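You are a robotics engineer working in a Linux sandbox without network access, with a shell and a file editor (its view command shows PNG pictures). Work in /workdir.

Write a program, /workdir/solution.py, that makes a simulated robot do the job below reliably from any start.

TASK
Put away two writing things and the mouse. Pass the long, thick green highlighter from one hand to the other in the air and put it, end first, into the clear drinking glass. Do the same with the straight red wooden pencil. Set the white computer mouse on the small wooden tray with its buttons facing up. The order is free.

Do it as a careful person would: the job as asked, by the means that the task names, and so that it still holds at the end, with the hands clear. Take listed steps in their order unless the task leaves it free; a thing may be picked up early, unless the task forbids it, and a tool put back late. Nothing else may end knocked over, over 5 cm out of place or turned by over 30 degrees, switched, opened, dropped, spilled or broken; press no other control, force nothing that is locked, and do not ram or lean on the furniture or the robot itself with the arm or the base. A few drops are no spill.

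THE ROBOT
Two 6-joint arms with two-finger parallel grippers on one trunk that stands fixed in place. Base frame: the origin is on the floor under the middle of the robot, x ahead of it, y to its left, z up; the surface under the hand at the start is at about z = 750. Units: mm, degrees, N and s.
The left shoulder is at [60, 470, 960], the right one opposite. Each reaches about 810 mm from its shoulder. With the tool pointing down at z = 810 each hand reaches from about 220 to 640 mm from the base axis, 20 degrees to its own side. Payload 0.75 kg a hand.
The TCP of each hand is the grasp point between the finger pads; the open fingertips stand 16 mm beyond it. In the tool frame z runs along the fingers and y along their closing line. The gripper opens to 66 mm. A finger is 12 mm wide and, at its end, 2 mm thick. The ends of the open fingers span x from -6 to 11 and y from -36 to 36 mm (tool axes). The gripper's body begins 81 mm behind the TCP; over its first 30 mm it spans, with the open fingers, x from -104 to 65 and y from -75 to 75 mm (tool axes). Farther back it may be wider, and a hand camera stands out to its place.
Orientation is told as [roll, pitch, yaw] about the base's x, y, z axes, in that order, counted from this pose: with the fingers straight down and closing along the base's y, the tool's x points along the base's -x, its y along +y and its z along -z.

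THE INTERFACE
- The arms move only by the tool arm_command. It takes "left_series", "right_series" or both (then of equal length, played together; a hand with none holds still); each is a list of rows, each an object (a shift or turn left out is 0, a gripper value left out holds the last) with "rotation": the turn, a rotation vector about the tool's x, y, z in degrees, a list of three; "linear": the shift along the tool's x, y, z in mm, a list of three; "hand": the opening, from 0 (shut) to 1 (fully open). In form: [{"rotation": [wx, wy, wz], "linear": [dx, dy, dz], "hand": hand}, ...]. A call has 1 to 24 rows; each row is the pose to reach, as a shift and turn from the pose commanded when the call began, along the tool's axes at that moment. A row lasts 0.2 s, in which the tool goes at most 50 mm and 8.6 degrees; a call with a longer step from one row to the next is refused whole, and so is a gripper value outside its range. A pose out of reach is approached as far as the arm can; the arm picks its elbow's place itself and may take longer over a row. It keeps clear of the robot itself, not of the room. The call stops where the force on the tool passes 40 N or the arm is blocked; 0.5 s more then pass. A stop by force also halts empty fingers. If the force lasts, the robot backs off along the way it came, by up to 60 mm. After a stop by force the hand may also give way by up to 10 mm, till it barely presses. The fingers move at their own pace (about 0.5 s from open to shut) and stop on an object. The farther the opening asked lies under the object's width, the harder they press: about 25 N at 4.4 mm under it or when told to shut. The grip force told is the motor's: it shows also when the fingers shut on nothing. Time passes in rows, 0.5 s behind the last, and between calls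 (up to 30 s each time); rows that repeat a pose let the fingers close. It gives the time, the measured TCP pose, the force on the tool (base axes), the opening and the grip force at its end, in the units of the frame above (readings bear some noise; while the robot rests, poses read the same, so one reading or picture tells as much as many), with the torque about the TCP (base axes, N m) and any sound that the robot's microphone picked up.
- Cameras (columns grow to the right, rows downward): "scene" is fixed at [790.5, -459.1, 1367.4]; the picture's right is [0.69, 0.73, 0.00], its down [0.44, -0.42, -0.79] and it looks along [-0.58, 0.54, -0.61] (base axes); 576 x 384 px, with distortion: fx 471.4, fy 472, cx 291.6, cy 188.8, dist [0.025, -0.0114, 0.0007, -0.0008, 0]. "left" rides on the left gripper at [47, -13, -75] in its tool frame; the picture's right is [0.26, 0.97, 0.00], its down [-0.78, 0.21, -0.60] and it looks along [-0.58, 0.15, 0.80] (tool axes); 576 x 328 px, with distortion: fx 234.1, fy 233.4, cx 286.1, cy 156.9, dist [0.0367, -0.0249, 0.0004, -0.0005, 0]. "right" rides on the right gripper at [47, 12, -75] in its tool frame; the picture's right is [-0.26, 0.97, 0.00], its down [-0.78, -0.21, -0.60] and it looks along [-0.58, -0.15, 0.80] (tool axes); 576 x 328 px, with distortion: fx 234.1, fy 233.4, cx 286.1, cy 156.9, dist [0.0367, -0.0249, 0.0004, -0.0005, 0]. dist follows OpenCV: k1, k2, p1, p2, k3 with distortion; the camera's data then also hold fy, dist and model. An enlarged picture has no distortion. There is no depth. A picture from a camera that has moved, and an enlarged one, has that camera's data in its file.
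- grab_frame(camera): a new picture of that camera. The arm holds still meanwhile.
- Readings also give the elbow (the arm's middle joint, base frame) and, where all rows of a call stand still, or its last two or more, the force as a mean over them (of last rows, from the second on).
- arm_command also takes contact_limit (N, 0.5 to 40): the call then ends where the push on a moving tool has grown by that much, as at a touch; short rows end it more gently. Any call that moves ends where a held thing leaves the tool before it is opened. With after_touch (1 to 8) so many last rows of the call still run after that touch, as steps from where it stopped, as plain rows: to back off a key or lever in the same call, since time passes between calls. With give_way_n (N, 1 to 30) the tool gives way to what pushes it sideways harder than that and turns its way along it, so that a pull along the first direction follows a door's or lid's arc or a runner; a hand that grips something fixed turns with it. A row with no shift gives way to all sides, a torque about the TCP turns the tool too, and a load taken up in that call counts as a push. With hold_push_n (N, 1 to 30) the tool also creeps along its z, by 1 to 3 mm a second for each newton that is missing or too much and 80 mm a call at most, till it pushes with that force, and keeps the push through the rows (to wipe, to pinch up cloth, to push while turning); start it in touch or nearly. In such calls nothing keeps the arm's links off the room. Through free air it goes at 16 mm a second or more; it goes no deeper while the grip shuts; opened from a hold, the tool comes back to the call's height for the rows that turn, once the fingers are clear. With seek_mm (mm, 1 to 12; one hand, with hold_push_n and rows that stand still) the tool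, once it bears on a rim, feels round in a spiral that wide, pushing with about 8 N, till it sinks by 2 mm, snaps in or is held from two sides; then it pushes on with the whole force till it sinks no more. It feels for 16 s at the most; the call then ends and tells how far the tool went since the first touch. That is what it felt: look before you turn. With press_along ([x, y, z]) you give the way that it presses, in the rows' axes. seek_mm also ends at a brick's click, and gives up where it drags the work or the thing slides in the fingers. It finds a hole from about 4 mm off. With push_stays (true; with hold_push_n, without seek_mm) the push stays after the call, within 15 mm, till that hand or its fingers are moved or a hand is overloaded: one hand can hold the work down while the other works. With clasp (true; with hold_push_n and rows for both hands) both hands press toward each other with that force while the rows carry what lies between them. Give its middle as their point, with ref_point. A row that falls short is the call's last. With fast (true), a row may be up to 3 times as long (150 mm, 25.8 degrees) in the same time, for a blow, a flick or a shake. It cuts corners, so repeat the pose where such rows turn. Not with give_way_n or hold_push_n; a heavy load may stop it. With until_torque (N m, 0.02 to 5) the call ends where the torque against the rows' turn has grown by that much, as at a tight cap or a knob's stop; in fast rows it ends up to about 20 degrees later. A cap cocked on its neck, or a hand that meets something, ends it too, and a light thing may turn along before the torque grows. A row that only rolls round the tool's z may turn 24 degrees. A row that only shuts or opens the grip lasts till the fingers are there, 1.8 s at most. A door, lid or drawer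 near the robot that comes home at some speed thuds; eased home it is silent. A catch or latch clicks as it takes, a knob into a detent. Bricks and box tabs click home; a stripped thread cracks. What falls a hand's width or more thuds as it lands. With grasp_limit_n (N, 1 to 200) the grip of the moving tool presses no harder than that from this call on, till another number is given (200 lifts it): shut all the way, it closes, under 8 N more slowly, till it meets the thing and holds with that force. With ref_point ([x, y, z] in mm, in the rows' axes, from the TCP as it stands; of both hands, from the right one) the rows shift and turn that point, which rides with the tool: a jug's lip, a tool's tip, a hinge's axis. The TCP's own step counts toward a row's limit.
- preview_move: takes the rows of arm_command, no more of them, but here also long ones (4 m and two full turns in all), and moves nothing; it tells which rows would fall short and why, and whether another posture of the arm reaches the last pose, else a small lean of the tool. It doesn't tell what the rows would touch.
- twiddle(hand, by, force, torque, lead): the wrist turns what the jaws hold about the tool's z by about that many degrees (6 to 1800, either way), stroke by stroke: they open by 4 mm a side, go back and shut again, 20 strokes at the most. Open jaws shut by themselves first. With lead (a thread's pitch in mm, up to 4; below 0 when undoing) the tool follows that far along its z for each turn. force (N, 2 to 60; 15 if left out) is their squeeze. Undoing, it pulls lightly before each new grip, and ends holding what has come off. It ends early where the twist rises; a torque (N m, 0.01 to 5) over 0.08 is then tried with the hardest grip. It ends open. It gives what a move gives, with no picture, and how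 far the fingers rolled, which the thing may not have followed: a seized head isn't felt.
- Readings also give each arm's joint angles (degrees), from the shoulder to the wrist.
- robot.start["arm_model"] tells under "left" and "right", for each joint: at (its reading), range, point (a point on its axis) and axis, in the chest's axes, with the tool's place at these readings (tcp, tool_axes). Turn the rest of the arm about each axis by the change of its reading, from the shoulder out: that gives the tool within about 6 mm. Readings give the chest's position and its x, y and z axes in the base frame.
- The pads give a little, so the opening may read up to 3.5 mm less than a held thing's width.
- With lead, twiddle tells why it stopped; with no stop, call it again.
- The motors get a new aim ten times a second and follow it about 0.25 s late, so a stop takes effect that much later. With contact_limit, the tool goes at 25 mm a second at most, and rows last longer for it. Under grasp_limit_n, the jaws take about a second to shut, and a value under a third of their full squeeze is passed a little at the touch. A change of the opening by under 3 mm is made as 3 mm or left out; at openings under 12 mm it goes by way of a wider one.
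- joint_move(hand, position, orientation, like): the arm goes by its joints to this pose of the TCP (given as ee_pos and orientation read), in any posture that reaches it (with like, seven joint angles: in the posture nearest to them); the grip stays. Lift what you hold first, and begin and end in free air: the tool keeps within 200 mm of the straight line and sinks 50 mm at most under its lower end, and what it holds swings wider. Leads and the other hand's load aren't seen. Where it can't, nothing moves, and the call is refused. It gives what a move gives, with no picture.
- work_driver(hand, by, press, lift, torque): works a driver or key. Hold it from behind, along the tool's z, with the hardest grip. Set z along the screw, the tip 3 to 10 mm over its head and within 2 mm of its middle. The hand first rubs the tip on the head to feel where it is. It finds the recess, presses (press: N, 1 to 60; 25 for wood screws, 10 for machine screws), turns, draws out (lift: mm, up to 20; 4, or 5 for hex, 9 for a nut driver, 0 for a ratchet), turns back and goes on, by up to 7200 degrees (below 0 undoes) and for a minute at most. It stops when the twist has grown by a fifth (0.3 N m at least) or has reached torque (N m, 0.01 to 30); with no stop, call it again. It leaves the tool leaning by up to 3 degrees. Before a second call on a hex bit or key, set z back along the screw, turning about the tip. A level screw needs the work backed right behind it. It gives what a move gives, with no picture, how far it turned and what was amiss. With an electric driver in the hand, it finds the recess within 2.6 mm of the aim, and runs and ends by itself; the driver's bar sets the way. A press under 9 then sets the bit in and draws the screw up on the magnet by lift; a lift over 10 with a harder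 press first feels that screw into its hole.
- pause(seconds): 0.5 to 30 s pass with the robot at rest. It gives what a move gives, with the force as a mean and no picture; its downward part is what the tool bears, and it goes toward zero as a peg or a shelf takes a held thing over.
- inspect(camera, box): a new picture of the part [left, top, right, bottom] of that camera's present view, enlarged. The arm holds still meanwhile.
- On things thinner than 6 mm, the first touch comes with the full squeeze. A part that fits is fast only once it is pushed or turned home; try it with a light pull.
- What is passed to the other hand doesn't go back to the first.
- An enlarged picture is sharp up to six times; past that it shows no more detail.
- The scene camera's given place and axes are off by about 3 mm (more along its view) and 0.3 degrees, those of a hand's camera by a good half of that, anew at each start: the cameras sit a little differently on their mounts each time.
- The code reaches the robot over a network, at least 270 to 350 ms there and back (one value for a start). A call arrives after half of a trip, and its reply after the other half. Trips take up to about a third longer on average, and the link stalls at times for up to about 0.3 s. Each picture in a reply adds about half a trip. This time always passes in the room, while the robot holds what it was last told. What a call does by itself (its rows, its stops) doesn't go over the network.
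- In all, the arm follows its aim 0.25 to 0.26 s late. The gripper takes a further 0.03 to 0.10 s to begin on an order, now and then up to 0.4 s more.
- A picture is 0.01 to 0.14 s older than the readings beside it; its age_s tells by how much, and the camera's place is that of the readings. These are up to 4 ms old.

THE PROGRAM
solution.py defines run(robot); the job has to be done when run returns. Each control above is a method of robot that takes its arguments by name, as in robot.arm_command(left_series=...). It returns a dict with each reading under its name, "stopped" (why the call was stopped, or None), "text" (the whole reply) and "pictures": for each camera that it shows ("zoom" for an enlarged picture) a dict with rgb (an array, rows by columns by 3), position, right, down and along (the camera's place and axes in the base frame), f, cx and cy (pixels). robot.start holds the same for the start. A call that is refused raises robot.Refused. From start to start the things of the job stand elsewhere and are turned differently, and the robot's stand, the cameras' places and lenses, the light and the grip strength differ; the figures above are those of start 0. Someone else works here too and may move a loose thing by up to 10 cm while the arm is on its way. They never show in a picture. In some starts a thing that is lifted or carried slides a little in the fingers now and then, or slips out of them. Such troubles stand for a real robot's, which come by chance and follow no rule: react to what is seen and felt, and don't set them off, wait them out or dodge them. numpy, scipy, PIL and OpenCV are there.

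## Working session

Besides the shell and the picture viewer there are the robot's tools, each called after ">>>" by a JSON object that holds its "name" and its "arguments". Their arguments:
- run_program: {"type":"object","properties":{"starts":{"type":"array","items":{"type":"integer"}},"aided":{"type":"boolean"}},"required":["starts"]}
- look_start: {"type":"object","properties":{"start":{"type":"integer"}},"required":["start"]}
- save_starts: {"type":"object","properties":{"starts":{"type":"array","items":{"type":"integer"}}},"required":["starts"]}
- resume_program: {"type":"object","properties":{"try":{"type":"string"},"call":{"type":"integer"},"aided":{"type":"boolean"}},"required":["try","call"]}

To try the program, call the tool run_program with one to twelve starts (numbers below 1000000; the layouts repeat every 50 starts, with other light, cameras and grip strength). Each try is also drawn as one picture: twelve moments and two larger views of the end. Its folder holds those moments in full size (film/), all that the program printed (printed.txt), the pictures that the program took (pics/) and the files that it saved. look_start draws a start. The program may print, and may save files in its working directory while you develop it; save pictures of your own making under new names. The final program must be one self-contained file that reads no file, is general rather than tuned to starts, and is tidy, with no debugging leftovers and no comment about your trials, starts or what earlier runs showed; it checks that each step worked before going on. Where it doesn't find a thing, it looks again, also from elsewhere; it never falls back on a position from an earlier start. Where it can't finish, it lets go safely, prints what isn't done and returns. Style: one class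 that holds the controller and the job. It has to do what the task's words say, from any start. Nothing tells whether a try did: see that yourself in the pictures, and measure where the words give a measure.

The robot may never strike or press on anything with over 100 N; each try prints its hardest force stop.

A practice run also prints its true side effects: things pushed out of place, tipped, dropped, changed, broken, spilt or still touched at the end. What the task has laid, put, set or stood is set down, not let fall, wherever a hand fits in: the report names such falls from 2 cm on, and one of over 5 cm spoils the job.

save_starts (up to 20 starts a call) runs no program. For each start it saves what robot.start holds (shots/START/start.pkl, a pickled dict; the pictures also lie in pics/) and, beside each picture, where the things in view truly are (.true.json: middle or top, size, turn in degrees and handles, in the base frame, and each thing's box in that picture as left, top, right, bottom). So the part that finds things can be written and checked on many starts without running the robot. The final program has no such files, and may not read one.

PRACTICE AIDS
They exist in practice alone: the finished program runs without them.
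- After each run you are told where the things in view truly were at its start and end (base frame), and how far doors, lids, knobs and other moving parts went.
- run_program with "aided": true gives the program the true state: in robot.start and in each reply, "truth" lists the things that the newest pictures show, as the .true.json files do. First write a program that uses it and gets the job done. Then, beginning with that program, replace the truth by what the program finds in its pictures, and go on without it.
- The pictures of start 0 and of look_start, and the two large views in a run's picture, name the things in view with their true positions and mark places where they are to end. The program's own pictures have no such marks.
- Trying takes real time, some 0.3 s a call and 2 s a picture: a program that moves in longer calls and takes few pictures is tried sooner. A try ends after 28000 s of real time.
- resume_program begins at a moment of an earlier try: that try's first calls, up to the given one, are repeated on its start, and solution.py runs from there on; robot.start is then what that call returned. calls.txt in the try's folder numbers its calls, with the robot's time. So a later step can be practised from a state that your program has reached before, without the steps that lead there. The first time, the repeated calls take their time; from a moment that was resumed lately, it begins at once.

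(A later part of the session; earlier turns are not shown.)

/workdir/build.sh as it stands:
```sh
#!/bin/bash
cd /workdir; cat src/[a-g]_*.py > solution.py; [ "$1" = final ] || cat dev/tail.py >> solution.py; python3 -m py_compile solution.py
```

```bash
cd /workdir && sed -n 1010,1400p solution.py
```

```text
        aside, _ = self.cheapest(options, lambda aside: self.cost(hand, aside, obstacles))
        if aside is not None:
            self.travel(hand, aside)

    def withdraw(self, hand, height):
        """Raises the hand straight up, as far of this height as the arm can."""
        arm = self.arms[hand]
        self.follow(hand, self.straight(hand, arm.q, self.lifted(hand, height), 10) or [arm.q])

    def lifted(self, hand, height):
        arm = self.arms[hand]
        q = self.posture(hand, raised(self.pose(hand), height), arm.q)
        return arm.q + np.array([0, -1, 0, 0, 1, 0]) * height / 9 if q is None else q

    # ------------------------------------------------------------ seeing

    def picture(self, camera, box=None):
        if box is None:
            view = develop(self.robot.grab_frame(camera=camera)["pictures"][camera])
        else:
            view = develop(self.robot.inspect(camera=camera, box=box)["pictures"]["zoom"])
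        view.camera = camera
        if camera in HANDS:
            self.note_pose(camera, view.pose @ inv(self.arms[camera].mount), self.arms[camera].q)
        return view

    def close_up(self, point, radius=110):
        """An enlarged picture of the scene round a point; the whole scene where the point lies outside it."""
        seen = place(inv(self.overview.pose), point)
        middle, half = pixels(self.overview, seen), radius * self.overview.focal / max(seen[2], 100)
        box = np.clip([middle - half, middle + half], 0, self.overview.size - 1).astype(int)
        return self.picture("scene", box.ravel().tolist() if (box[1] - box[0]).min() > 20 else None)

    def view_of(self, camera, name):
        if camera in HANDS:
            return self.picture(camera)
        return self.close_up(self.spot(name) + [0, 0, 50 * (name == "glass")])

    def sighted(self, view, name, points):
        """Where these points of a thing lie in the picture, and which of them show there, but for its contents."""
        camera, points = self.locate_camera(view, self.mean)[0], place(self.pose(name), points)
        where = pixels(view, place(inv(camera), points))
        inside = (np.abs(where - view.size / 2) < view.size / 2).all(1)
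        screens = [each for each in OPAQUE if HOMES[each] != name]
        return where, inside & ~self.hidden(view.camera, camera[:3, 3], name, points, screens)

    def in_sight(self, view, name):
        """The share of a thing that shows in the picture. Of the glass only the rim does, and not edge-on."""
        if name != "glass":
            return self.sighted(view, name, THINGS[name].cloud)[1].mean()
        rays = view.pose[:3, 3] - place(self.pose(name), GLASS_RIM)
        return np.mean(self.sighted(view, name, GLASS_RIM)[1] & (rays[:, 2] > GRAZING * norm(rays, axis=1)))

    def red_throughout(self, view):
        """Whether red shows all along what is taken for the pencil, which tells it from a bent red lead."""
        where, shows = self.sighted(view, "pencil", block((-82, -55, -35, -15, 5, 25, 45, 65), [0], [0]))
        return (sample(view.shades["red"], where[None])[0][shows] > 0.12).all()

    def white_on_top(self, view):
        """Whether what is taken for the mouse is white, which tells it from the empty tray."""
        where, shows = self.sighted(view, "mouse", mouse_top(oval(80, 34, 2.8, 16)))
        return sample(view.shades["white"], where[None])[0] @ shows > 0.7 * shows.sum()

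    def adopt(self, view, name, guesses, spread, least_sight=0.7):
        """Tries each guessed pose of a loose thing, and keeps the best if the picture agrees."""
        before = self.remember()
        best, highest = None, 0
        for guess in guesses:
            self.lay(name, guess, spread)
            fit = self.match(view, [name])
            if fit.support.get(name, 0) > 0.72 and fit.score > highest and self.in_sight(view, name) > least_sight:
                best, highest = (fit, guess), fit.score
        if best is not None:
            self.lay(name, best[1], spread)
            self.mean, self.cov = best[0].mean, best[0].cov
            if name != "mouse" or self.white_on_top(view):
                return True
        self.restore(before)
        return False

    def plausible(self, view, name, spot):
        """Whether this camera is to be believed if it shows the thing at this place."""
        if view.camera in HANDS:
            return norm(spot - view.pose[:3, 3]) < HAND_SIGHT
        return name in HOMES or name not in self.anchors or norm(spot - self.spot(name)) < MOST_MOVED

    def search(self, view, name):
        """Looks for a thing anywhere on the table in this picture."""
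        for guess in patches(view, self.locate_camera(view, self.mean)[0], THINGS[name]):
            if not self.plausible(view, name, guess[:3, 3]):
                continue
            near = self.close_up(guess[:3, 3] + [0, 0, THINGS[name].patch[1]]) if view.camera == "scene" else view
            turns = (0,) if name in ("glass", "tray") else (0, 180)
            guess, spread = self.resting(name, guess)
            if self.adopt(near, name, [guess @ frame(axes=turn(0, 0, angle)) for angle in turns], spread):
                return True
        return False

    def viewpoint(self, hand, target, azimuth, elevation, distance, spin=0):
        """A tool pose whose camera sees the target just beyond the fingertips, looking down along the azimuth."""
        sight = np.array([-0.3, 0, 0.954])
        axes = turn(0, 0, azimuth) @ turn(0, elevation - 72.5, 0) @ DOWN @ turn(*sight * spin)
        return frame(target - axes @ (self.arms[hand].mount[:3, 3] + sight * distance), axes)

    def survey(self, hand, target, aside=0, elevation=70, distance=300, spin=0):
        """Takes a picture of a place on the table with a hand's camera, from as near this angle as the arm gets."""
        obstacles, outward = self.obstacles(hand), target - self.arms[hand].shoulder
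        options = []
        for back, lower, further in itertools.product(range(0, 300, 50), (0, 12), (0, 60)):
            pose = self.viewpoint(hand, target - back * direction(heading(outward)), heading(outward) + aside,
                                  elevation - lower, distance + further, spin)
            options.append((back / 40 + lower / 8 + further / 40, raised(pose, max(0, TABLE + 150 - pose[2, 3]))))
        pose, _ = self.cheapest(options, lambda pose: self.cost(hand, pose, obstacles, least_gap=30))
        if pose is not None:
            self.travel(hand, pose)
        return self.picture(hand)

    def watch(self, hand, target, name, points):
        """Points a free hand's camera at the target, from where it sees these points past the other hand."""
        obstacles = self.obstacles(hand)
        self.open_wide(hand)
        options = []
        for aside, elevation, distance in itertools.product((0, -25, 25, -50, 50), (60, 47, 36), (230, 300, 400)):
            pose = self.viewpoint(hand, target, heading(target - self.arms[hand].shoulder) + aside, elevation, distance)
            covered = self.hidden(hand, place(pose, self.arms[hand].mount[:3, 3]), name, points).mean()
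            options.append((10 * covered + distance / 100 + abs(elevation - 50) / 15 + abs(aside) / 60, pose))
        pose, _ = self.cheapest(options, lambda pose: self.cost(hand, pose, obstacles, least_gap=45))
        if pose is not None:
            self.travel(hand, pose)

    def still_there(self, view, name):
        """Whether the picture shows a loose thing where it was last seen."""
        if name not in self.anchors:
            return False
        self.loosen(name, NUDGED)
        return name in self.absorb(view, self.anchors) and self.in_sight(view, name) > 0.55

    def found_in_scene(self, name):
        if name in self.anchors and self.still_there(self.view_of("scene", name), name):
            return True
        return self.search(self.picture("scene"), name)

    def found_by_hand(self, name, target):
        """Looks at a place from the nearest free hand. What turns up anew has to show from another side as well."""
        hand = min(HANDS, key=lambda hand: (bool(self.load(hand)), norm(self.arms[hand].shoulder - target)))
        if not self.load(other(hand)):
            self.park(other(hand))
        self.open_wide(hand)
        view = self.survey(hand, target - (45, 0, 0), distance=340)  # the picture ends close behind its target
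        if self.still_there(view, name):
            return True
        last = self.pose(name) if name in self.anchors else None
        if not self.search(view, name):
            return False
        views = (self.survey(hand, self.spot(name), aside, 58) for aside in (35, -35))
        if (name != "pencil" or self.red_throughout(view)) and any(self.still_there(each, name) for each in views):
            return True
        self.anchors.pop(name) if last is None else self.lay(name, last)
        return False

    def find(self, name):
        """Makes sure where a loose thing is: where it was last seen, anywhere in the scene, or from the hands."""
        if self.found_in_scene(name):
            return
        last = self.spot(name) if name in self.anchors else np.array([self.inland, 0, TABLE])
        for hand in sorted(HANDS, key=lambda hand: bool(self.load(hand))):
            self.make_room(hand, last)
        if not self.found_in_scene(name):
            self.hunt(name, last)

    def hunt(self, name, last):
        """Searches the table with the hands' cameras, beginning at this place. Raises if the thing isn't found."""
        scene = self.picture("scene")
        likely = [guess[:3, 3] for guess in patches(scene, self.locate_camera(scene, self.mean)[0], THINGS[name])]
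        grid = block((self.inland + 70, self.inland - 70), range(-320, 321, 160), [TABLE])
        places = [last, *likely[:2], *sorted(grid, key=lambda each: norm(each - last))]
        places += [each + (70, 80, 0) for each in places]
        if self.losses[name] >= SEARCHES or not any(self.found_by_hand(name, target) for target in places):
            self.losses[name] += 1
            self.anchors.pop(name, None)
            raise RuntimeError(f"the {name} is nowhere to be seen")

    def calibrate(self, hand):
        """Finds an arm's offsets by looking at the things from all sides. Begins anew where the views don't agree."""
        shoulder, before = self.arms[hand].shoulder, self.remember()
        nearest = sorted((self.spot(name) for name in self.anchors), key=lambda spot: norm(spot - shoulder))
        side = np.sign(shoulder[1])
        target = np.mean(nearest[:3] or [[self.inland, 150 * side, TABLE]], 0)
        for first in range(3):
            self.restore(before)
            sightings = 0
            for aside, elevation, distance, spin in np.roll(CALIBRATION_VIEWS, -first, 0):
                view = self.survey(hand, target, aside * side, elevation, distance, spin * side)
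                sightings += len(set(self.absorb(view, [*self.anchors, hand], searches=5)) - {hand})
            if sightings >= 2 * len(self.anchors):
                break
        self.park(hand)

    def prepare(self):
        """Maps the things with the scene camera and calibrates the arms on them; twice, if it shows only a few."""
        for hand in HANDS:
            self.jump(hand, self.posture(hand, self.parking[hand]))
        scene = self.picture("scene")
        mapped = sum(self.search(scene, name) for name in THINGS)
        for _ in range(1 if mapped >= 3 else 2):
            for hand in HANDS:
                self.calibrate(hand)
            for name in THINGS:
                self.find(name)
        self.hunt("glass", self.spot("glass"))  # from the scene camera alone, a loop of cable may pass for its rim

    def agreement(self, name, views):
        """Fits a thing to each picture in turn. Adds up by how much they bear it out or fall short of that."""
        total = 0
        for view in views:
            fit = self.match(view, [name])
            margin = fit.support.get(name, GOOD_SUPPORT) - GOOD_SUPPORT
            if margin > 0:
                self.mean, self.cov = fit.mean, fit.cov
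            total += margin
        return total

    def check_lie(self, name, views):
        """Raises if the pictures agree on a thing shifted, the other way round or swung in the fingers; notes that."""
        support = min(self.match(view, [name]).support.get(name, 1) for view in views)
        if support >= FULL_SUPPORT:
            return
        hand, pose, before = self.holder(name), self.pose(name), self.remember()
        guesses = [pose, pose @ frame(axes=turn(0, 0, 180))]
        if hand and support < GOOD_SUPPORT:
            pads = self.pose(hand) @ frame(PAD)
            guesses += [pads @ frame(axes=turn(0, angle, 0)) @ inv(pads) @ pose for angle in SWINGS]
        best, highest = None, max(0.1, self.agreement(name, views) + 0.25)
        for guess in guesses:
            self.restore(before)
            if hand:
                self.attach(name, inv(self.pose(hand)) @ guess, 2.5 * SLID, hand)
            else:
                self.lay(name, *self.resting(name, guess))
            agreement = self.agreement(name, views)
            if agreement > highest:
                best, highest = self.remember(), agreement
        self.restore(best or before)
        if best:
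            raise RuntimeError(f"the {name} lies otherwise than was thought")

    def verify(self, names, cameras):
        """Measures the named things anew, allowing for a nudge or a slide. Raises if one of them isn't seen."""
        missing, first, holder = list(names), names[0], self.holder(names[0])
        for leeway in (1, 3):
            if leeway > 1 and holder and first in missing and other(holder) not in cameras:
                hanging = self.spot(holder) - block([0], [0], range(30, 101, 2))
                self.watch(other(holder), self.spot(holder), first, np.vstack([self.cloud(first), hanging]))
                cameras = [*cameras, other(holder)]
            for name in missing:
                self.loosen(name, leeway * np.array(SLID if self.holder(name) else NUDGED))
            views = [self.view_of(camera, first) for camera in cameras]
            self.check_lie(first, views)
            seen = [name for view in views for name in self.absorb(view, self.anchors)]
            missing = [name for name in missing if name not in seen]
            if not missing:
                return
            self.note(self.robot.pause(seconds=0.5))
            self.check_grips()
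        raise RuntimeError(f"the {missing[0]} is not where it was expected")

    # ------------------------------------------------------------ picking up and setting down

    @staticmethod
    def grasps(name):
        """Tool poses in the frame of a lying thing, each with a cost for its tilt and its place."""
        thing = THINGS[name]
        rolls = (0, -5, 5, -11, 11) if name in PENS else (0,)
        corners = block((-6, 6), (-thing.opening / 2 - 2, thing.opening / 2 + 2), [0])
        for (rank, (back, up)), flip, pitch, roll in itertools.product(
                enumerate(thing.grips), (0, 180), (0, -10, 10, -21, 21, -32, 32), rolls):
            axes = turn(0, 0, flip) @ turn(roll, 0, 0) @ turn(0, pitch, 0) @ DOWN
            x = back if flip and name in PENS else -back
            tips = np.array([x, 0, 0]) + axes[:, 2] * ((corners @ axes[2]).max() + up - thing.lift) / axes[2, 2]
            yield 3 * rank + abs(pitch) / 16 + abs(roll) / 4, frame(tips - axes @ (PAD[0], 0, FINGERTIP), axes)

    def on_tray(self, name):
        return "tray" in self.anchors and (np.abs(between(self.pose("tray"), self.pose(name))[:2]) < TRAY_HALF).all()

    def plan_grasp(self, name, hands, onward_cost):
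        """The best hand and grasp for a lying thing, counting what is to be done with it afterwards; or None."""
        touchable = [name, "tray"] if self.on_tray(name) else [name]
        obstacles = {hand: self.obstacles(hand, [*touchable, other(hand)]) for hand in hands}

        def cost(option):
            hand, grasp = option
            total = sum(self.cost(hand, raised(self.pose(name) @ grasp, height), obstacles[hand],
                                  THINGS[name].opening, least_gap=3) for height in (0, HOVER)) / 2
            return total + onward_cost(hand, inv(grasp)) if total < np.inf else total

        return self.cheapest([(tilt, (hand, grasp)) for hand in hands for tilt, grasp in self.grasps(name)], cost)[0]

    def take(self, name, hand):
        """Shuts the fingers on the thing, which lines it up between them, and checks that they hold it."""
        self.relax(hand)
        self.grip(hand, 0)
        if not -5.5 < self.width(hand) - THINGS[name].girth < 3 or self.reading[hand + "_grip_force"] < 8:
            raise RuntimeError(f"the {hand} hand missed the {name}")
        in_tool = inv(self.pose(hand)) @ self.pose(name)
        along, across = in_tool[:3, 0] * (1, 0, 1), np.array([0, np.copysign(1, in_tool[1, 1]), 0])
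        along /= norm(along)
        lined_up = frame(in_tool[:3, 3] * (1, 0, 1), np.c_[along, across, np.cross(along, across)])
        self.attach(name, lined_up, GRIPPED, hand)

    def descend(self, name, hand, pose):
        """Brings a hand down, look by look, to just over this pose in the frame of a lying thing."""
        for height, tolerance in ((22, 1.5), (5, 1.2)):
            self.slide(hand, raised(self.pose(name) @ pose, height), tolerance)
            self.verify([name], [hand])

    def pick(self, name, hands, onward_cost):
        """Finds a loose thing and lifts it with one of these hands."""
        self.find(name)
        plan = self.plan_grasp(name, hands, onward_cost)
        if plan is None and name == "mouse" and self.spot(name)[0] < STAND_FRONT + GRASP_ROOM:
            self.push_mouse_inland()
            plan = self.plan_grasp(name, hands, onward_cost)
        if plan is None:
            raise RuntimeError(f"the {name} can't be grasped where it lies")
        hand, grasp = plan
        self.park(other(hand))
        hover = raised(self.pose(name) @ grasp, HOVER)
        if self.cost(hand, hover, self.obstacles(hand), FULL_OPENING, least_gap=12) < np.inf:
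            self.open_wide(hand)
        else:
            self.grip(hand, THINGS[name].opening)
        self.travel(hand, hover)
        self.verify([name], [hand])
        self.grip(hand, THINGS[name].opening)
        self.descend(name, hand, grasp)
        self.slide(hand, raised(self.pose(name) @ grasp, -TOUCH))
        self.take(name, hand)
        self.withdraw(hand, CARRY)
        self.verify([name], [hand])
        self.found_in_scene("glass")  # it is tall enough to stand in the way, and may have been moved meanwhile

    def release(self, name, spread):
        """Opens the fingers a little; the thing stays about where it is."""
        hand, pose = self.holder(name), self.pose(name)
        self.lay(name, pose, spread)
        self.grip(hand, THINGS[name].loose)

    @staticmethod
    def landing(in_tool, rest):
        """The tool's pose that sets a thing down at this pose, or as near it as the fingertips allow."""
        tool = rest @ inv(in_tool)
        return raised(tool, max(0, TABLE - place(tool, FINGER)[:, 2].min()))

    def rest_cost(self, hand, in_tool, rest, obstacles, least_gap=8):
        landing = self.landing(in_tool, rest)
        return sum(self.cost(hand, raised(landing, up), obstacles, least_gap=least_gap) for up in (0, CARRY)) / 2

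    def set_aside(self, name):
        """Sets a held thing down on a free part of the table that both hands reach."""
        hand, in_tool, thing = self.holder(name), self.in_tool(name), THINGS[name]
        self.park(other(hand))
        obstacles = self.obstacles(hand)
        leans = [(0, 0), (0, 180), (12, 180), (24, 180)] if name in PENS else [(0, 0)]
        end = self.far_end(name) if name in PENS else np.eye(4)
        options = []
        for x, y, yaw, (pitch, roll) in itertools.product(
                self.inland + np.array([-75, -40, -5, 30]), range(-300, 301, 30), range(0, 360, 30), leans):
            rest = frame(axes=turn(0, 0, yaw) @ turn(0, pitch, 0) @ turn(roll, 0, 0)) @ inv(end)
            rest[:3, 3] = x, y, TABLE + thing.lift + rest[2, 3]
            far = max(norm(rest[:2, 3] - arm.shoulder[:2]) for arm in self.arms.values())
            options.append((max(0, far - 560) / 15 + pitch / 4 + norm(rest[:3, 3] - self.spot(name)) / 200, rest))

        def cost(rest):
            total = self.rest_cost(hand, in_tool, rest, obstacles)
            return total + self.relay_cost(other(hand), rest) if name == "mouse" and total < np.inf else total

        rest, _ = self.cheapest(options, cost)
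        if rest is None:
            raise RuntimeError(f"there is no free place for the {name}")
        self.travel(hand, raised(self.landing(in_tool, rest), CARRY))
        self.slide(hand, raised(self.landing(in_tool, rest), -1), pace=5)
        self.relax(hand)
        self.release(name, LYING)
        self.withdraw(hand, 70)
        self.lay(name, lying(name, rest))

    # ------------------------------------------------------------ the mouse

    def plan_push(self):
        """A hand, the pose of its shut fingers beside the mouse, and a shift inland, in the mouse's frame; or None."""
        mouse = self.pose("mouse")
```

```bash
cd /workdir && sed -n 1400,1730p solution.py
```

```text
        mouse = self.pose("mouse")
        inland = np.sign(mouse[0, 1])
        others = np.vstack([self.cloud(each) for each in self.anchors if each != "mouse"])
        free = list(itertools.takewhile(
            lambda length: cdist(place(mouse, MOUSE_SHELL + (0, inland * length, 0)), others).min() > 6,
            range(18, 61, 6)))
        obstacles = {hand: self.obstacles(hand, ["mouse", other(hand)]) for hand in HANDS}
        options = []
        for hand, flip, pitch, (aside, up) in itertools.product(HANDS, (0, 180), (0, -15, 15), PUSH_POINTS):
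            axes = turn(-24 * inland, 0, 0) @ turn(0, pitch, 0) @ turn(0, 0, flip) @ DOWN
            start = frame((-2, -inland * aside, up) - axes @ (PAD[0], 0, FINGERTIP), axes)
            options += [(up / 4 + abs(pitch) / 10 - length / 12, (hand, start, frame((0, inland * length, 0))))
                        for length in free]

        def cost(option):
            hand, start, shift = option
            poses = raised(mouse @ start, HOVER), mouse @ start, mouse @ shift @ start
            return sum(self.cost(hand, pose, obstacles[hand], 0, least_gap=2) for pose in poses) / 3

        return self.cheapest(options, cost)[0]

    def push_mouse_inland(self):
        """Slides the mouse by its side away from the robot's stand, next to which no finger has room to grasp it."""
        plan = self.plan_push()
        if plan is None:
            raise RuntimeError("the mouse can't be got away from the robot's stand")
        hand, start, shift = plan
        self.park(other(hand))
        self.grip(hand, 0)
        self.travel(hand, raised(self.pose("mouse") @ start, HOVER))
        self.verify(["mouse"], [hand])
        self.descend("mouse", hand, start)
        self.slide(hand, self.pose("mouse") @ start, 1.2)
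        self.lay("mouse", self.pose("mouse") @ shift)
        self.slide(hand, self.pose("mouse") @ start, pace=4)
        self.withdraw(hand, 70)
        self.open_wide(hand)
        self.find("mouse")

    def seats(self):
        return [self.pose("tray") @ frame((0, 0, TRAY_SEAT), turn(0, 0, flip)) for flip in (0, 180)]

    def seat_costs(self, hand, in_tool):
        obstacles = self.obstacles(hand, ["mouse", "tray", other(hand)])
        return [self.rest_cost(hand, in_tool, seat, obstacles, least_gap=3) for seat in self.seats()]

    def mouse_cost(self, hand, in_tool):
        return min(*self.seat_costs(hand, in_tool), RELAY_COST)

    def relay_cost(self, hand, rest):
        """How hard it will be for this hand to take the mouse from a place where the other sets it down."""
        obstacles = self.obstacles(hand, ["mouse", other(hand)])
        plain = [grasp for tilt, grasp in self.grasps("mouse") if tilt < 1.5]
        return min(RELAY_COST, *(self.cost(hand, rest @ grasp, obstacles, FULL_OPENING) for grasp in plain))

    def put_mouse(self):
        """Sets the mouse on the tray; or on the table between the hands, where the same hand can't reach both."""
        self.find("tray")
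        if not self.holder("mouse"):
            self.pick("mouse", HANDS, self.mouse_cost)
        hand = self.holder("mouse")
        costs = self.seat_costs(hand, self.in_tool("mouse"))
        if min(costs) == np.inf:
            return self.set_aside("mouse")
        aim = lambda height: raised(self.landing(self.in_tool("mouse"), self.seats()[np.argmin(costs)]), height)
        self.travel(hand, aim(CARRY - TRAY_SEAT))
        self.verify(["mouse", "tray"], [hand, "scene"])
        self.slide(hand, aim(10), 1.5)
        self.verify(["mouse", "tray"], [hand, "scene"])
        self.slide(hand, aim(0), pace=4)
        self.release("mouse", SEATED)
        self.withdraw(hand, 70)
        self.check_home("mouse", hand)

    # ------------------------------------------------------------ the pens

    def far_end(self, name, in_tool=None):
        """A frame at the end of a held pen that is far from the fingers, in the pen's own; x leads out of the pen."""
        in_tool = self.in_tool(name) if in_tool is None else in_tool
        out = np.sign(in_tool[:3, 0] @ (in_tool[:3, 3] - PAD)) * np.array([1, 0, 0])
        up = np.cross(out, in_tool[1, :3])
        up /= norm(up)
        return frame(out * THINGS[name].length / 2, np.c_[out, np.cross(up, out), up])

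    def plan_meeting(self, name):
        """Where the giving hand holds the pen out, and the taking hand's pose in the pen's frame."""
        giver, end, in_tool = self.holder(name), self.far_end(name), self.in_tool(name)
        taker, side = other(giver), np.sign(self.arms[giver].shoulder[1])
        around = self.obstacles(giver, [taker])
        below = np.vstack([self.cloud(each)[:, :2] for each in self.anchors if each not in PENS])
        options = []
        for x, y, height, yaw, roll, twist in itertools.product(
                (-90, -50, -10, 30, 75), (-90, -40, 10, 60, 110), (125, 165, 210),
                (-90, -70, -110, -50, -130), (-45, -20, 0, 20, 45), (-90, 90)):
            axes = turn(0, 0, yaw * side) @ turn(roll, 0, 0)
            pen = frame((self.inland + x, y * side, TABLE + height), axes) @ inv(end)
            clasp = end @ frame((-THINGS[name].stub, 0, 0), turn(twist, 0, 0) @ turn(0, -135, 0)) @ frame(-PAD)
            if (pen @ clasp)[2, 2] < 0.1:
                free = cdist(place(pen, THINGS[name].cloud[::9])[:, :2], below).min()
                risk = abs(x + 10) / 60 + abs(y + 40) / 100 + height / 60 + max(0, 45 - free) / 15
                options.append((risk, (pen, clasp)))

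        def cost(option):
            pen, clasp = option
            giving, taking = pen @ inv(in_tool), pen @ clasp
            q = self.posture(giver, giving)
            if q is None or self.posture(taker, taking) is None:
                return np.inf
            obstacles = self.obstacles(taker, [name], q)
            return (self.cost(giver, giving, around, least_gap=15)
                    + self.strain(self.posture(giver, backed(giving, BACK_OFF + 10), q)) / 4
                    + max(self.cost(taker, backed(taking, back), obstacles, FULL_OPENING, least_gap=10)
                          for back in (0, BACK_OFF)))

        return self.cheapest(options, cost)[0]

    def hand_over(self, name):
        giver = self.holder(name)
        taker = other(giver)
        self.park(taker)
        plan = self.plan_meeting(name)
        if plan is None:
            self.set_aside(name)
            raise RuntimeError(f"the {name} can't be passed the way it is held")
        meeting, clasp = plan
        aim = lambda back: backed(self.pose(name) @ clasp, back)
        self.open_wide(taker)
        self.travel(giver, meeting @ inv(self.in_tool(name)))
        self.verify([name], [giver, "scene"])
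        self.travel(taker, aim(BACK_OFF))
        for back in (22, 0, 0):
            self.verify([name], [taker, giver])
            self.slide(taker, aim(back), 1.5)
        self.take(name, taker)
        self.takers[name] = taker
        self.grip(giver, 45)
        self.slide(giver, backed(self.pose(giver), BACK_OFF))
        self.verify([name], [giver, taker])
        self.park(giver)

    def ways_in(self, name):
        """Frames for a pen's lower end, from the foot of the glass, with costs for little room and little lean."""
        radius, glass = THINGS[name].girth / 2, self.spot("glass")
        others = [self.cloud(pen) - glass for pen in PENS if pen in self.done and pen in self.anchors]
        for azimuth, aside, half in itertools.product(range(0, 360, 30), (0, -14, 14, -19, 19), (14, 7)):
            lean = np.degrees(np.arctan2(2 * half, GLASS_TOP - GLASS_FLOOR))
            way = frame(axes=turn(0, 0, azimuth)) @ frame((-half, aside, GLASS_FLOOR + 2), turn(0, 90 + lean, 0))
            shaft = place(way, block(np.linspace(-THINGS[name].length, 0, 40), [0], [0]))
            walls = min(FLOOR_BORE + 3, TOP_BORE - 2) - np.hypot(half, aside)
            gap = min([walls] + [cdist(shaft, cloud).min() for cloud in others]) - radius
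            if gap > 0:
                for spin in range(0, 360, 30):
                    yield max(0, 11 - gap) / 2 + (20 - lean) / 8, way @ frame(axes=turn(spin, 0, 0))

    def plan_insertion(self, name, hand, in_tool):
        """The best frame for the pen's lower end, from the foot of the glass, or None; and its cost."""
        obstacles = self.obstacles(hand, [name, other(hand)])
        glass, from_end = frame(self.spot("glass")), inv(in_tool @ self.far_end(name, in_tool))

        def cost(way):
            over, inside = (glass @ way @ frame((-back, 0, 0)) @ from_end for back in (OVER_RIM, 0))
            if self.posture(hand, backed(inside, BACK_OFF)) is None:
                return np.inf
            return sum(self.cost(hand, pose, obstacles, THINGS[name].loose, least_gap=2) for pose in (over, inside)) / 2

        return self.cheapest(self.ways_in(name), cost)

    def insert(self, name):
        hand, end = self.holder(name), self.far_end(name)
        way, _ = self.plan_insertion(name, hand, self.in_tool(name))
        if way is None:
            self.set_aside(name)
            raise RuntimeError(f"the {name} can't be put into the glass the way it is held")
        aim = lambda back: frame(self.spot("glass")) @ way @ frame((-back, 0, 0)) @ inv(self.in_tool(name) @ end)
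        self.park(other(hand))
        self.travel(hand, aim(OVER_RIM))
        points = [place(aim(back) @ self.in_tool(name), THINGS[name].cloud) for back in (0, OVER_RIM)]
        points.append(place(self.pose("glass"), GLASS_RIM))
        self.watch(other(hand), self.spot("glass") + (0, 0, 65), name, np.vstack(points))
        entry = self.pose(hand)
        try:
            for back, tolerance in ((OVER_RIM - 20, 2.5), (12, 2.5), (0, None)):
                self.verify([name, "glass"], [other(hand), "scene", hand])
                self.slide(hand, aim(back), tolerance)
        except RuntimeError:
            if self.holder(name):
                self.slide(hand, entry)
            raise
        self.release(name, LEANING)
        self.slide(hand, backed(self.pose(hand), BACK_OFF))
        self.check_home(name, other(hand))

    def pen_cost(self, name, hand, in_tool):
        """How hard it will be to get a pen into the glass after this hand has picked it up like this."""
        end = in_tool @ self.far_end(name, in_tool)
        if name not in self.takers:
            stretch = norm(self.arms[other(hand)].shoulder - self.spot("glass")) - 650
            leans_over_end = end[2, 0] < -0.25
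            return max(0, stretch) / 8 + RELAY_COST * leans_over_end
        if norm(end[:3, 3] - PAD) < GLASS_TOP + 5:
            return RELAY_COST
        return min(self.plan_insertion(name, hand, in_tool)[1], RELAY_COST)

    def put_pen(self, name):
        """Picks a pen up, passes it to the other hand unless that has had it already, and puts it into the glass."""
        self.find("glass")
        if not self.holder(name):
            self.pick(name, [self.takers[name]] if name in self.takers else HANDS, partial(self.pen_cost, name))
        if name not in self.takers:
            self.hand_over(name)
        self.insert(name)

    # ------------------------------------------------------------ checking and recovering

    def home_poses(self, name):
        """The poses in which a thing may rest where it is to end."""
        if name == "mouse":
            return self.seats()
        radius = THINGS[name].girth / 2
        lean = np.degrees(np.arctan2(FLOOR_BORE + TOP_BORE - 2 * radius - 4, GLASS_TOP - GLASS_FLOOR))
        foot = frame((radius + 2 - FLOOR_BORE, 0, GLASS_FLOOR + radius / 2), turn(0, lean - 90, 0))
        middle = foot @ frame((THINGS[name].length / 2, 0, 0))
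        return [frame(self.spot("glass"), turn(0, 0, azimuth)) @ middle @ frame(axes=turn(0, 0, flip))
                for azimuth in range(0, 360, 30) for flip in (0, 180)]

    def is_home(self, name):
        pose = inv(self.pose(HOMES[name])) @ self.pose(name)
        if name == "mouse":
            return norm(pose[:2, 3]) < 7.5 and abs(pose[0, 0]) > 0.985 and pose[2, 2] > 0.98
        rise = np.sign(pose[2, 0]) * pose[:3, 0] * THINGS[name].length / 2
        low, high = pose[:3, 3] - rise, pose[:3, 3] + rise
        if not low[2] < 35 < GLASS_TOP < high[2]:
            return False
        mouth = low + (high - low) * (GLASS_TOP - low[2]) / (high[2] - low[2])
        return max(norm(low[:2]), norm(mouth[:2])) < TOP_BORE + 4

    def seen_home(self, name, view):
        self.anchors.pop(name, None)
        self.loosen(HOMES[name], NUDGED)
        self.absorb(view, self.anchors)
        spread = SEATED if name == "mouse" else LEANING
        return self.adopt(view, name, self.home_poses(name), spread, least_sight=0.4) and self.is_home(name)

    def check_home(self, name, camera):
        """Counts a thing as done only if a picture shows it resting in its place. Looks from several sides."""
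        home = HOMES[name]
        self.done.discard(name)

        def views():
            yield self.view_of(camera, home)
            for each in HANDS:
                self.park(each)
            yield self.view_of("scene", home)
            for hand in sorted(self.free_hands(), key=lambda hand: norm(self.arms[hand].shoulder - self.spot(home))):
                self.open_wide(hand)
                for aside in (0, 35, -35):
                    yield self.survey(hand, self.spot(home) + (0, 0, 40), aside, 60)
                self.park(hand)

        if home not in self.anchors or not any(self.seen_home(name, view) for view in views()):
            self.anchors.pop(name, None)
            raise RuntimeError(f"the {name} is not seen at the {home}")
        self.done.add(name)

    def back_away(self, hand):
        """Takes a hand without a load away from the things; it first lets go of whatever it has shut on."""
        if self.reading[hand + "_grip_force"] > 3:
            self.grip(hand, self.width(hand) + 12)
        if not self.parked(hand) and not self.attempt(self.slide, hand, backed(self.pose(hand), BACK_OFF)):
            self.withdraw(hand, BACK_OFF)

    def recover(self, name):
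        """Clears the free hands away. A thing that was lost near its place may have come to rest in it."""
        free = self.free_hands()
        for step, hand in itertools.product((self.back_away, self.park), free):
            self.attempt(step, hand)
        if {name, HOMES[name]} <= set(self.anchors) and len(free) == 2 and (name == "mouse" or name in self.takers):
            if norm((self.spot(name) - self.spot(HOMES[name]))[:2]) < (90 if name in PENS else 40):
                self.attempt(self.check_home, name, "scene")

    def attempt(self, step, *arguments):
        """Runs a step, and tells whether it went through."""
        try:
            step(*arguments)
            return True
        except (RuntimeError, self.robot.Refused) as trouble:
            print(trouble)
            return False

    def put_away(self, name):
        """Tries till the thing is in its place. If it won't go there, it is set down on the table."""
        for tried in range(ATTEMPTS):
            if name in self.done:
                return
            self.variety = 4 * (tried > 1)
            if not (self.attempt(self.put_mouse) if name == "mouse" else self.attempt(self.put_pen, name)):
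                self.recover(name)
        for _ in range(ATTEMPTS):
            if self.holder(name) and not self.attempt(self.set_aside, name):
                self.recover(name)

    def work(self):
        """Puts the things away, looks them over, and makes up for what is amiss."""
        self.attempt(self.prepare)
        for _ in range(2):
            for name in HOMES:
                if not any(map(self.load, HANDS)):
                    self.put_away(name)
            for hand in HANDS:
                if not self.attempt(self.park, hand) and not self.load(hand):
                    self.attempt(self.back_away, hand)
            for name in sorted(self.done):
                self.attempt(self.check_home, name, "scene")
            if len(self.done) == len(HOMES):
                return print("All three things are put away.")
        print("Not done: " + ", ".join(name for name in HOMES if name not in self.done))


def run(robot):
    DeskTidier(robot).work()
```

```bash
cd /workdir && ./build.sh
```

```text
(no output)
```

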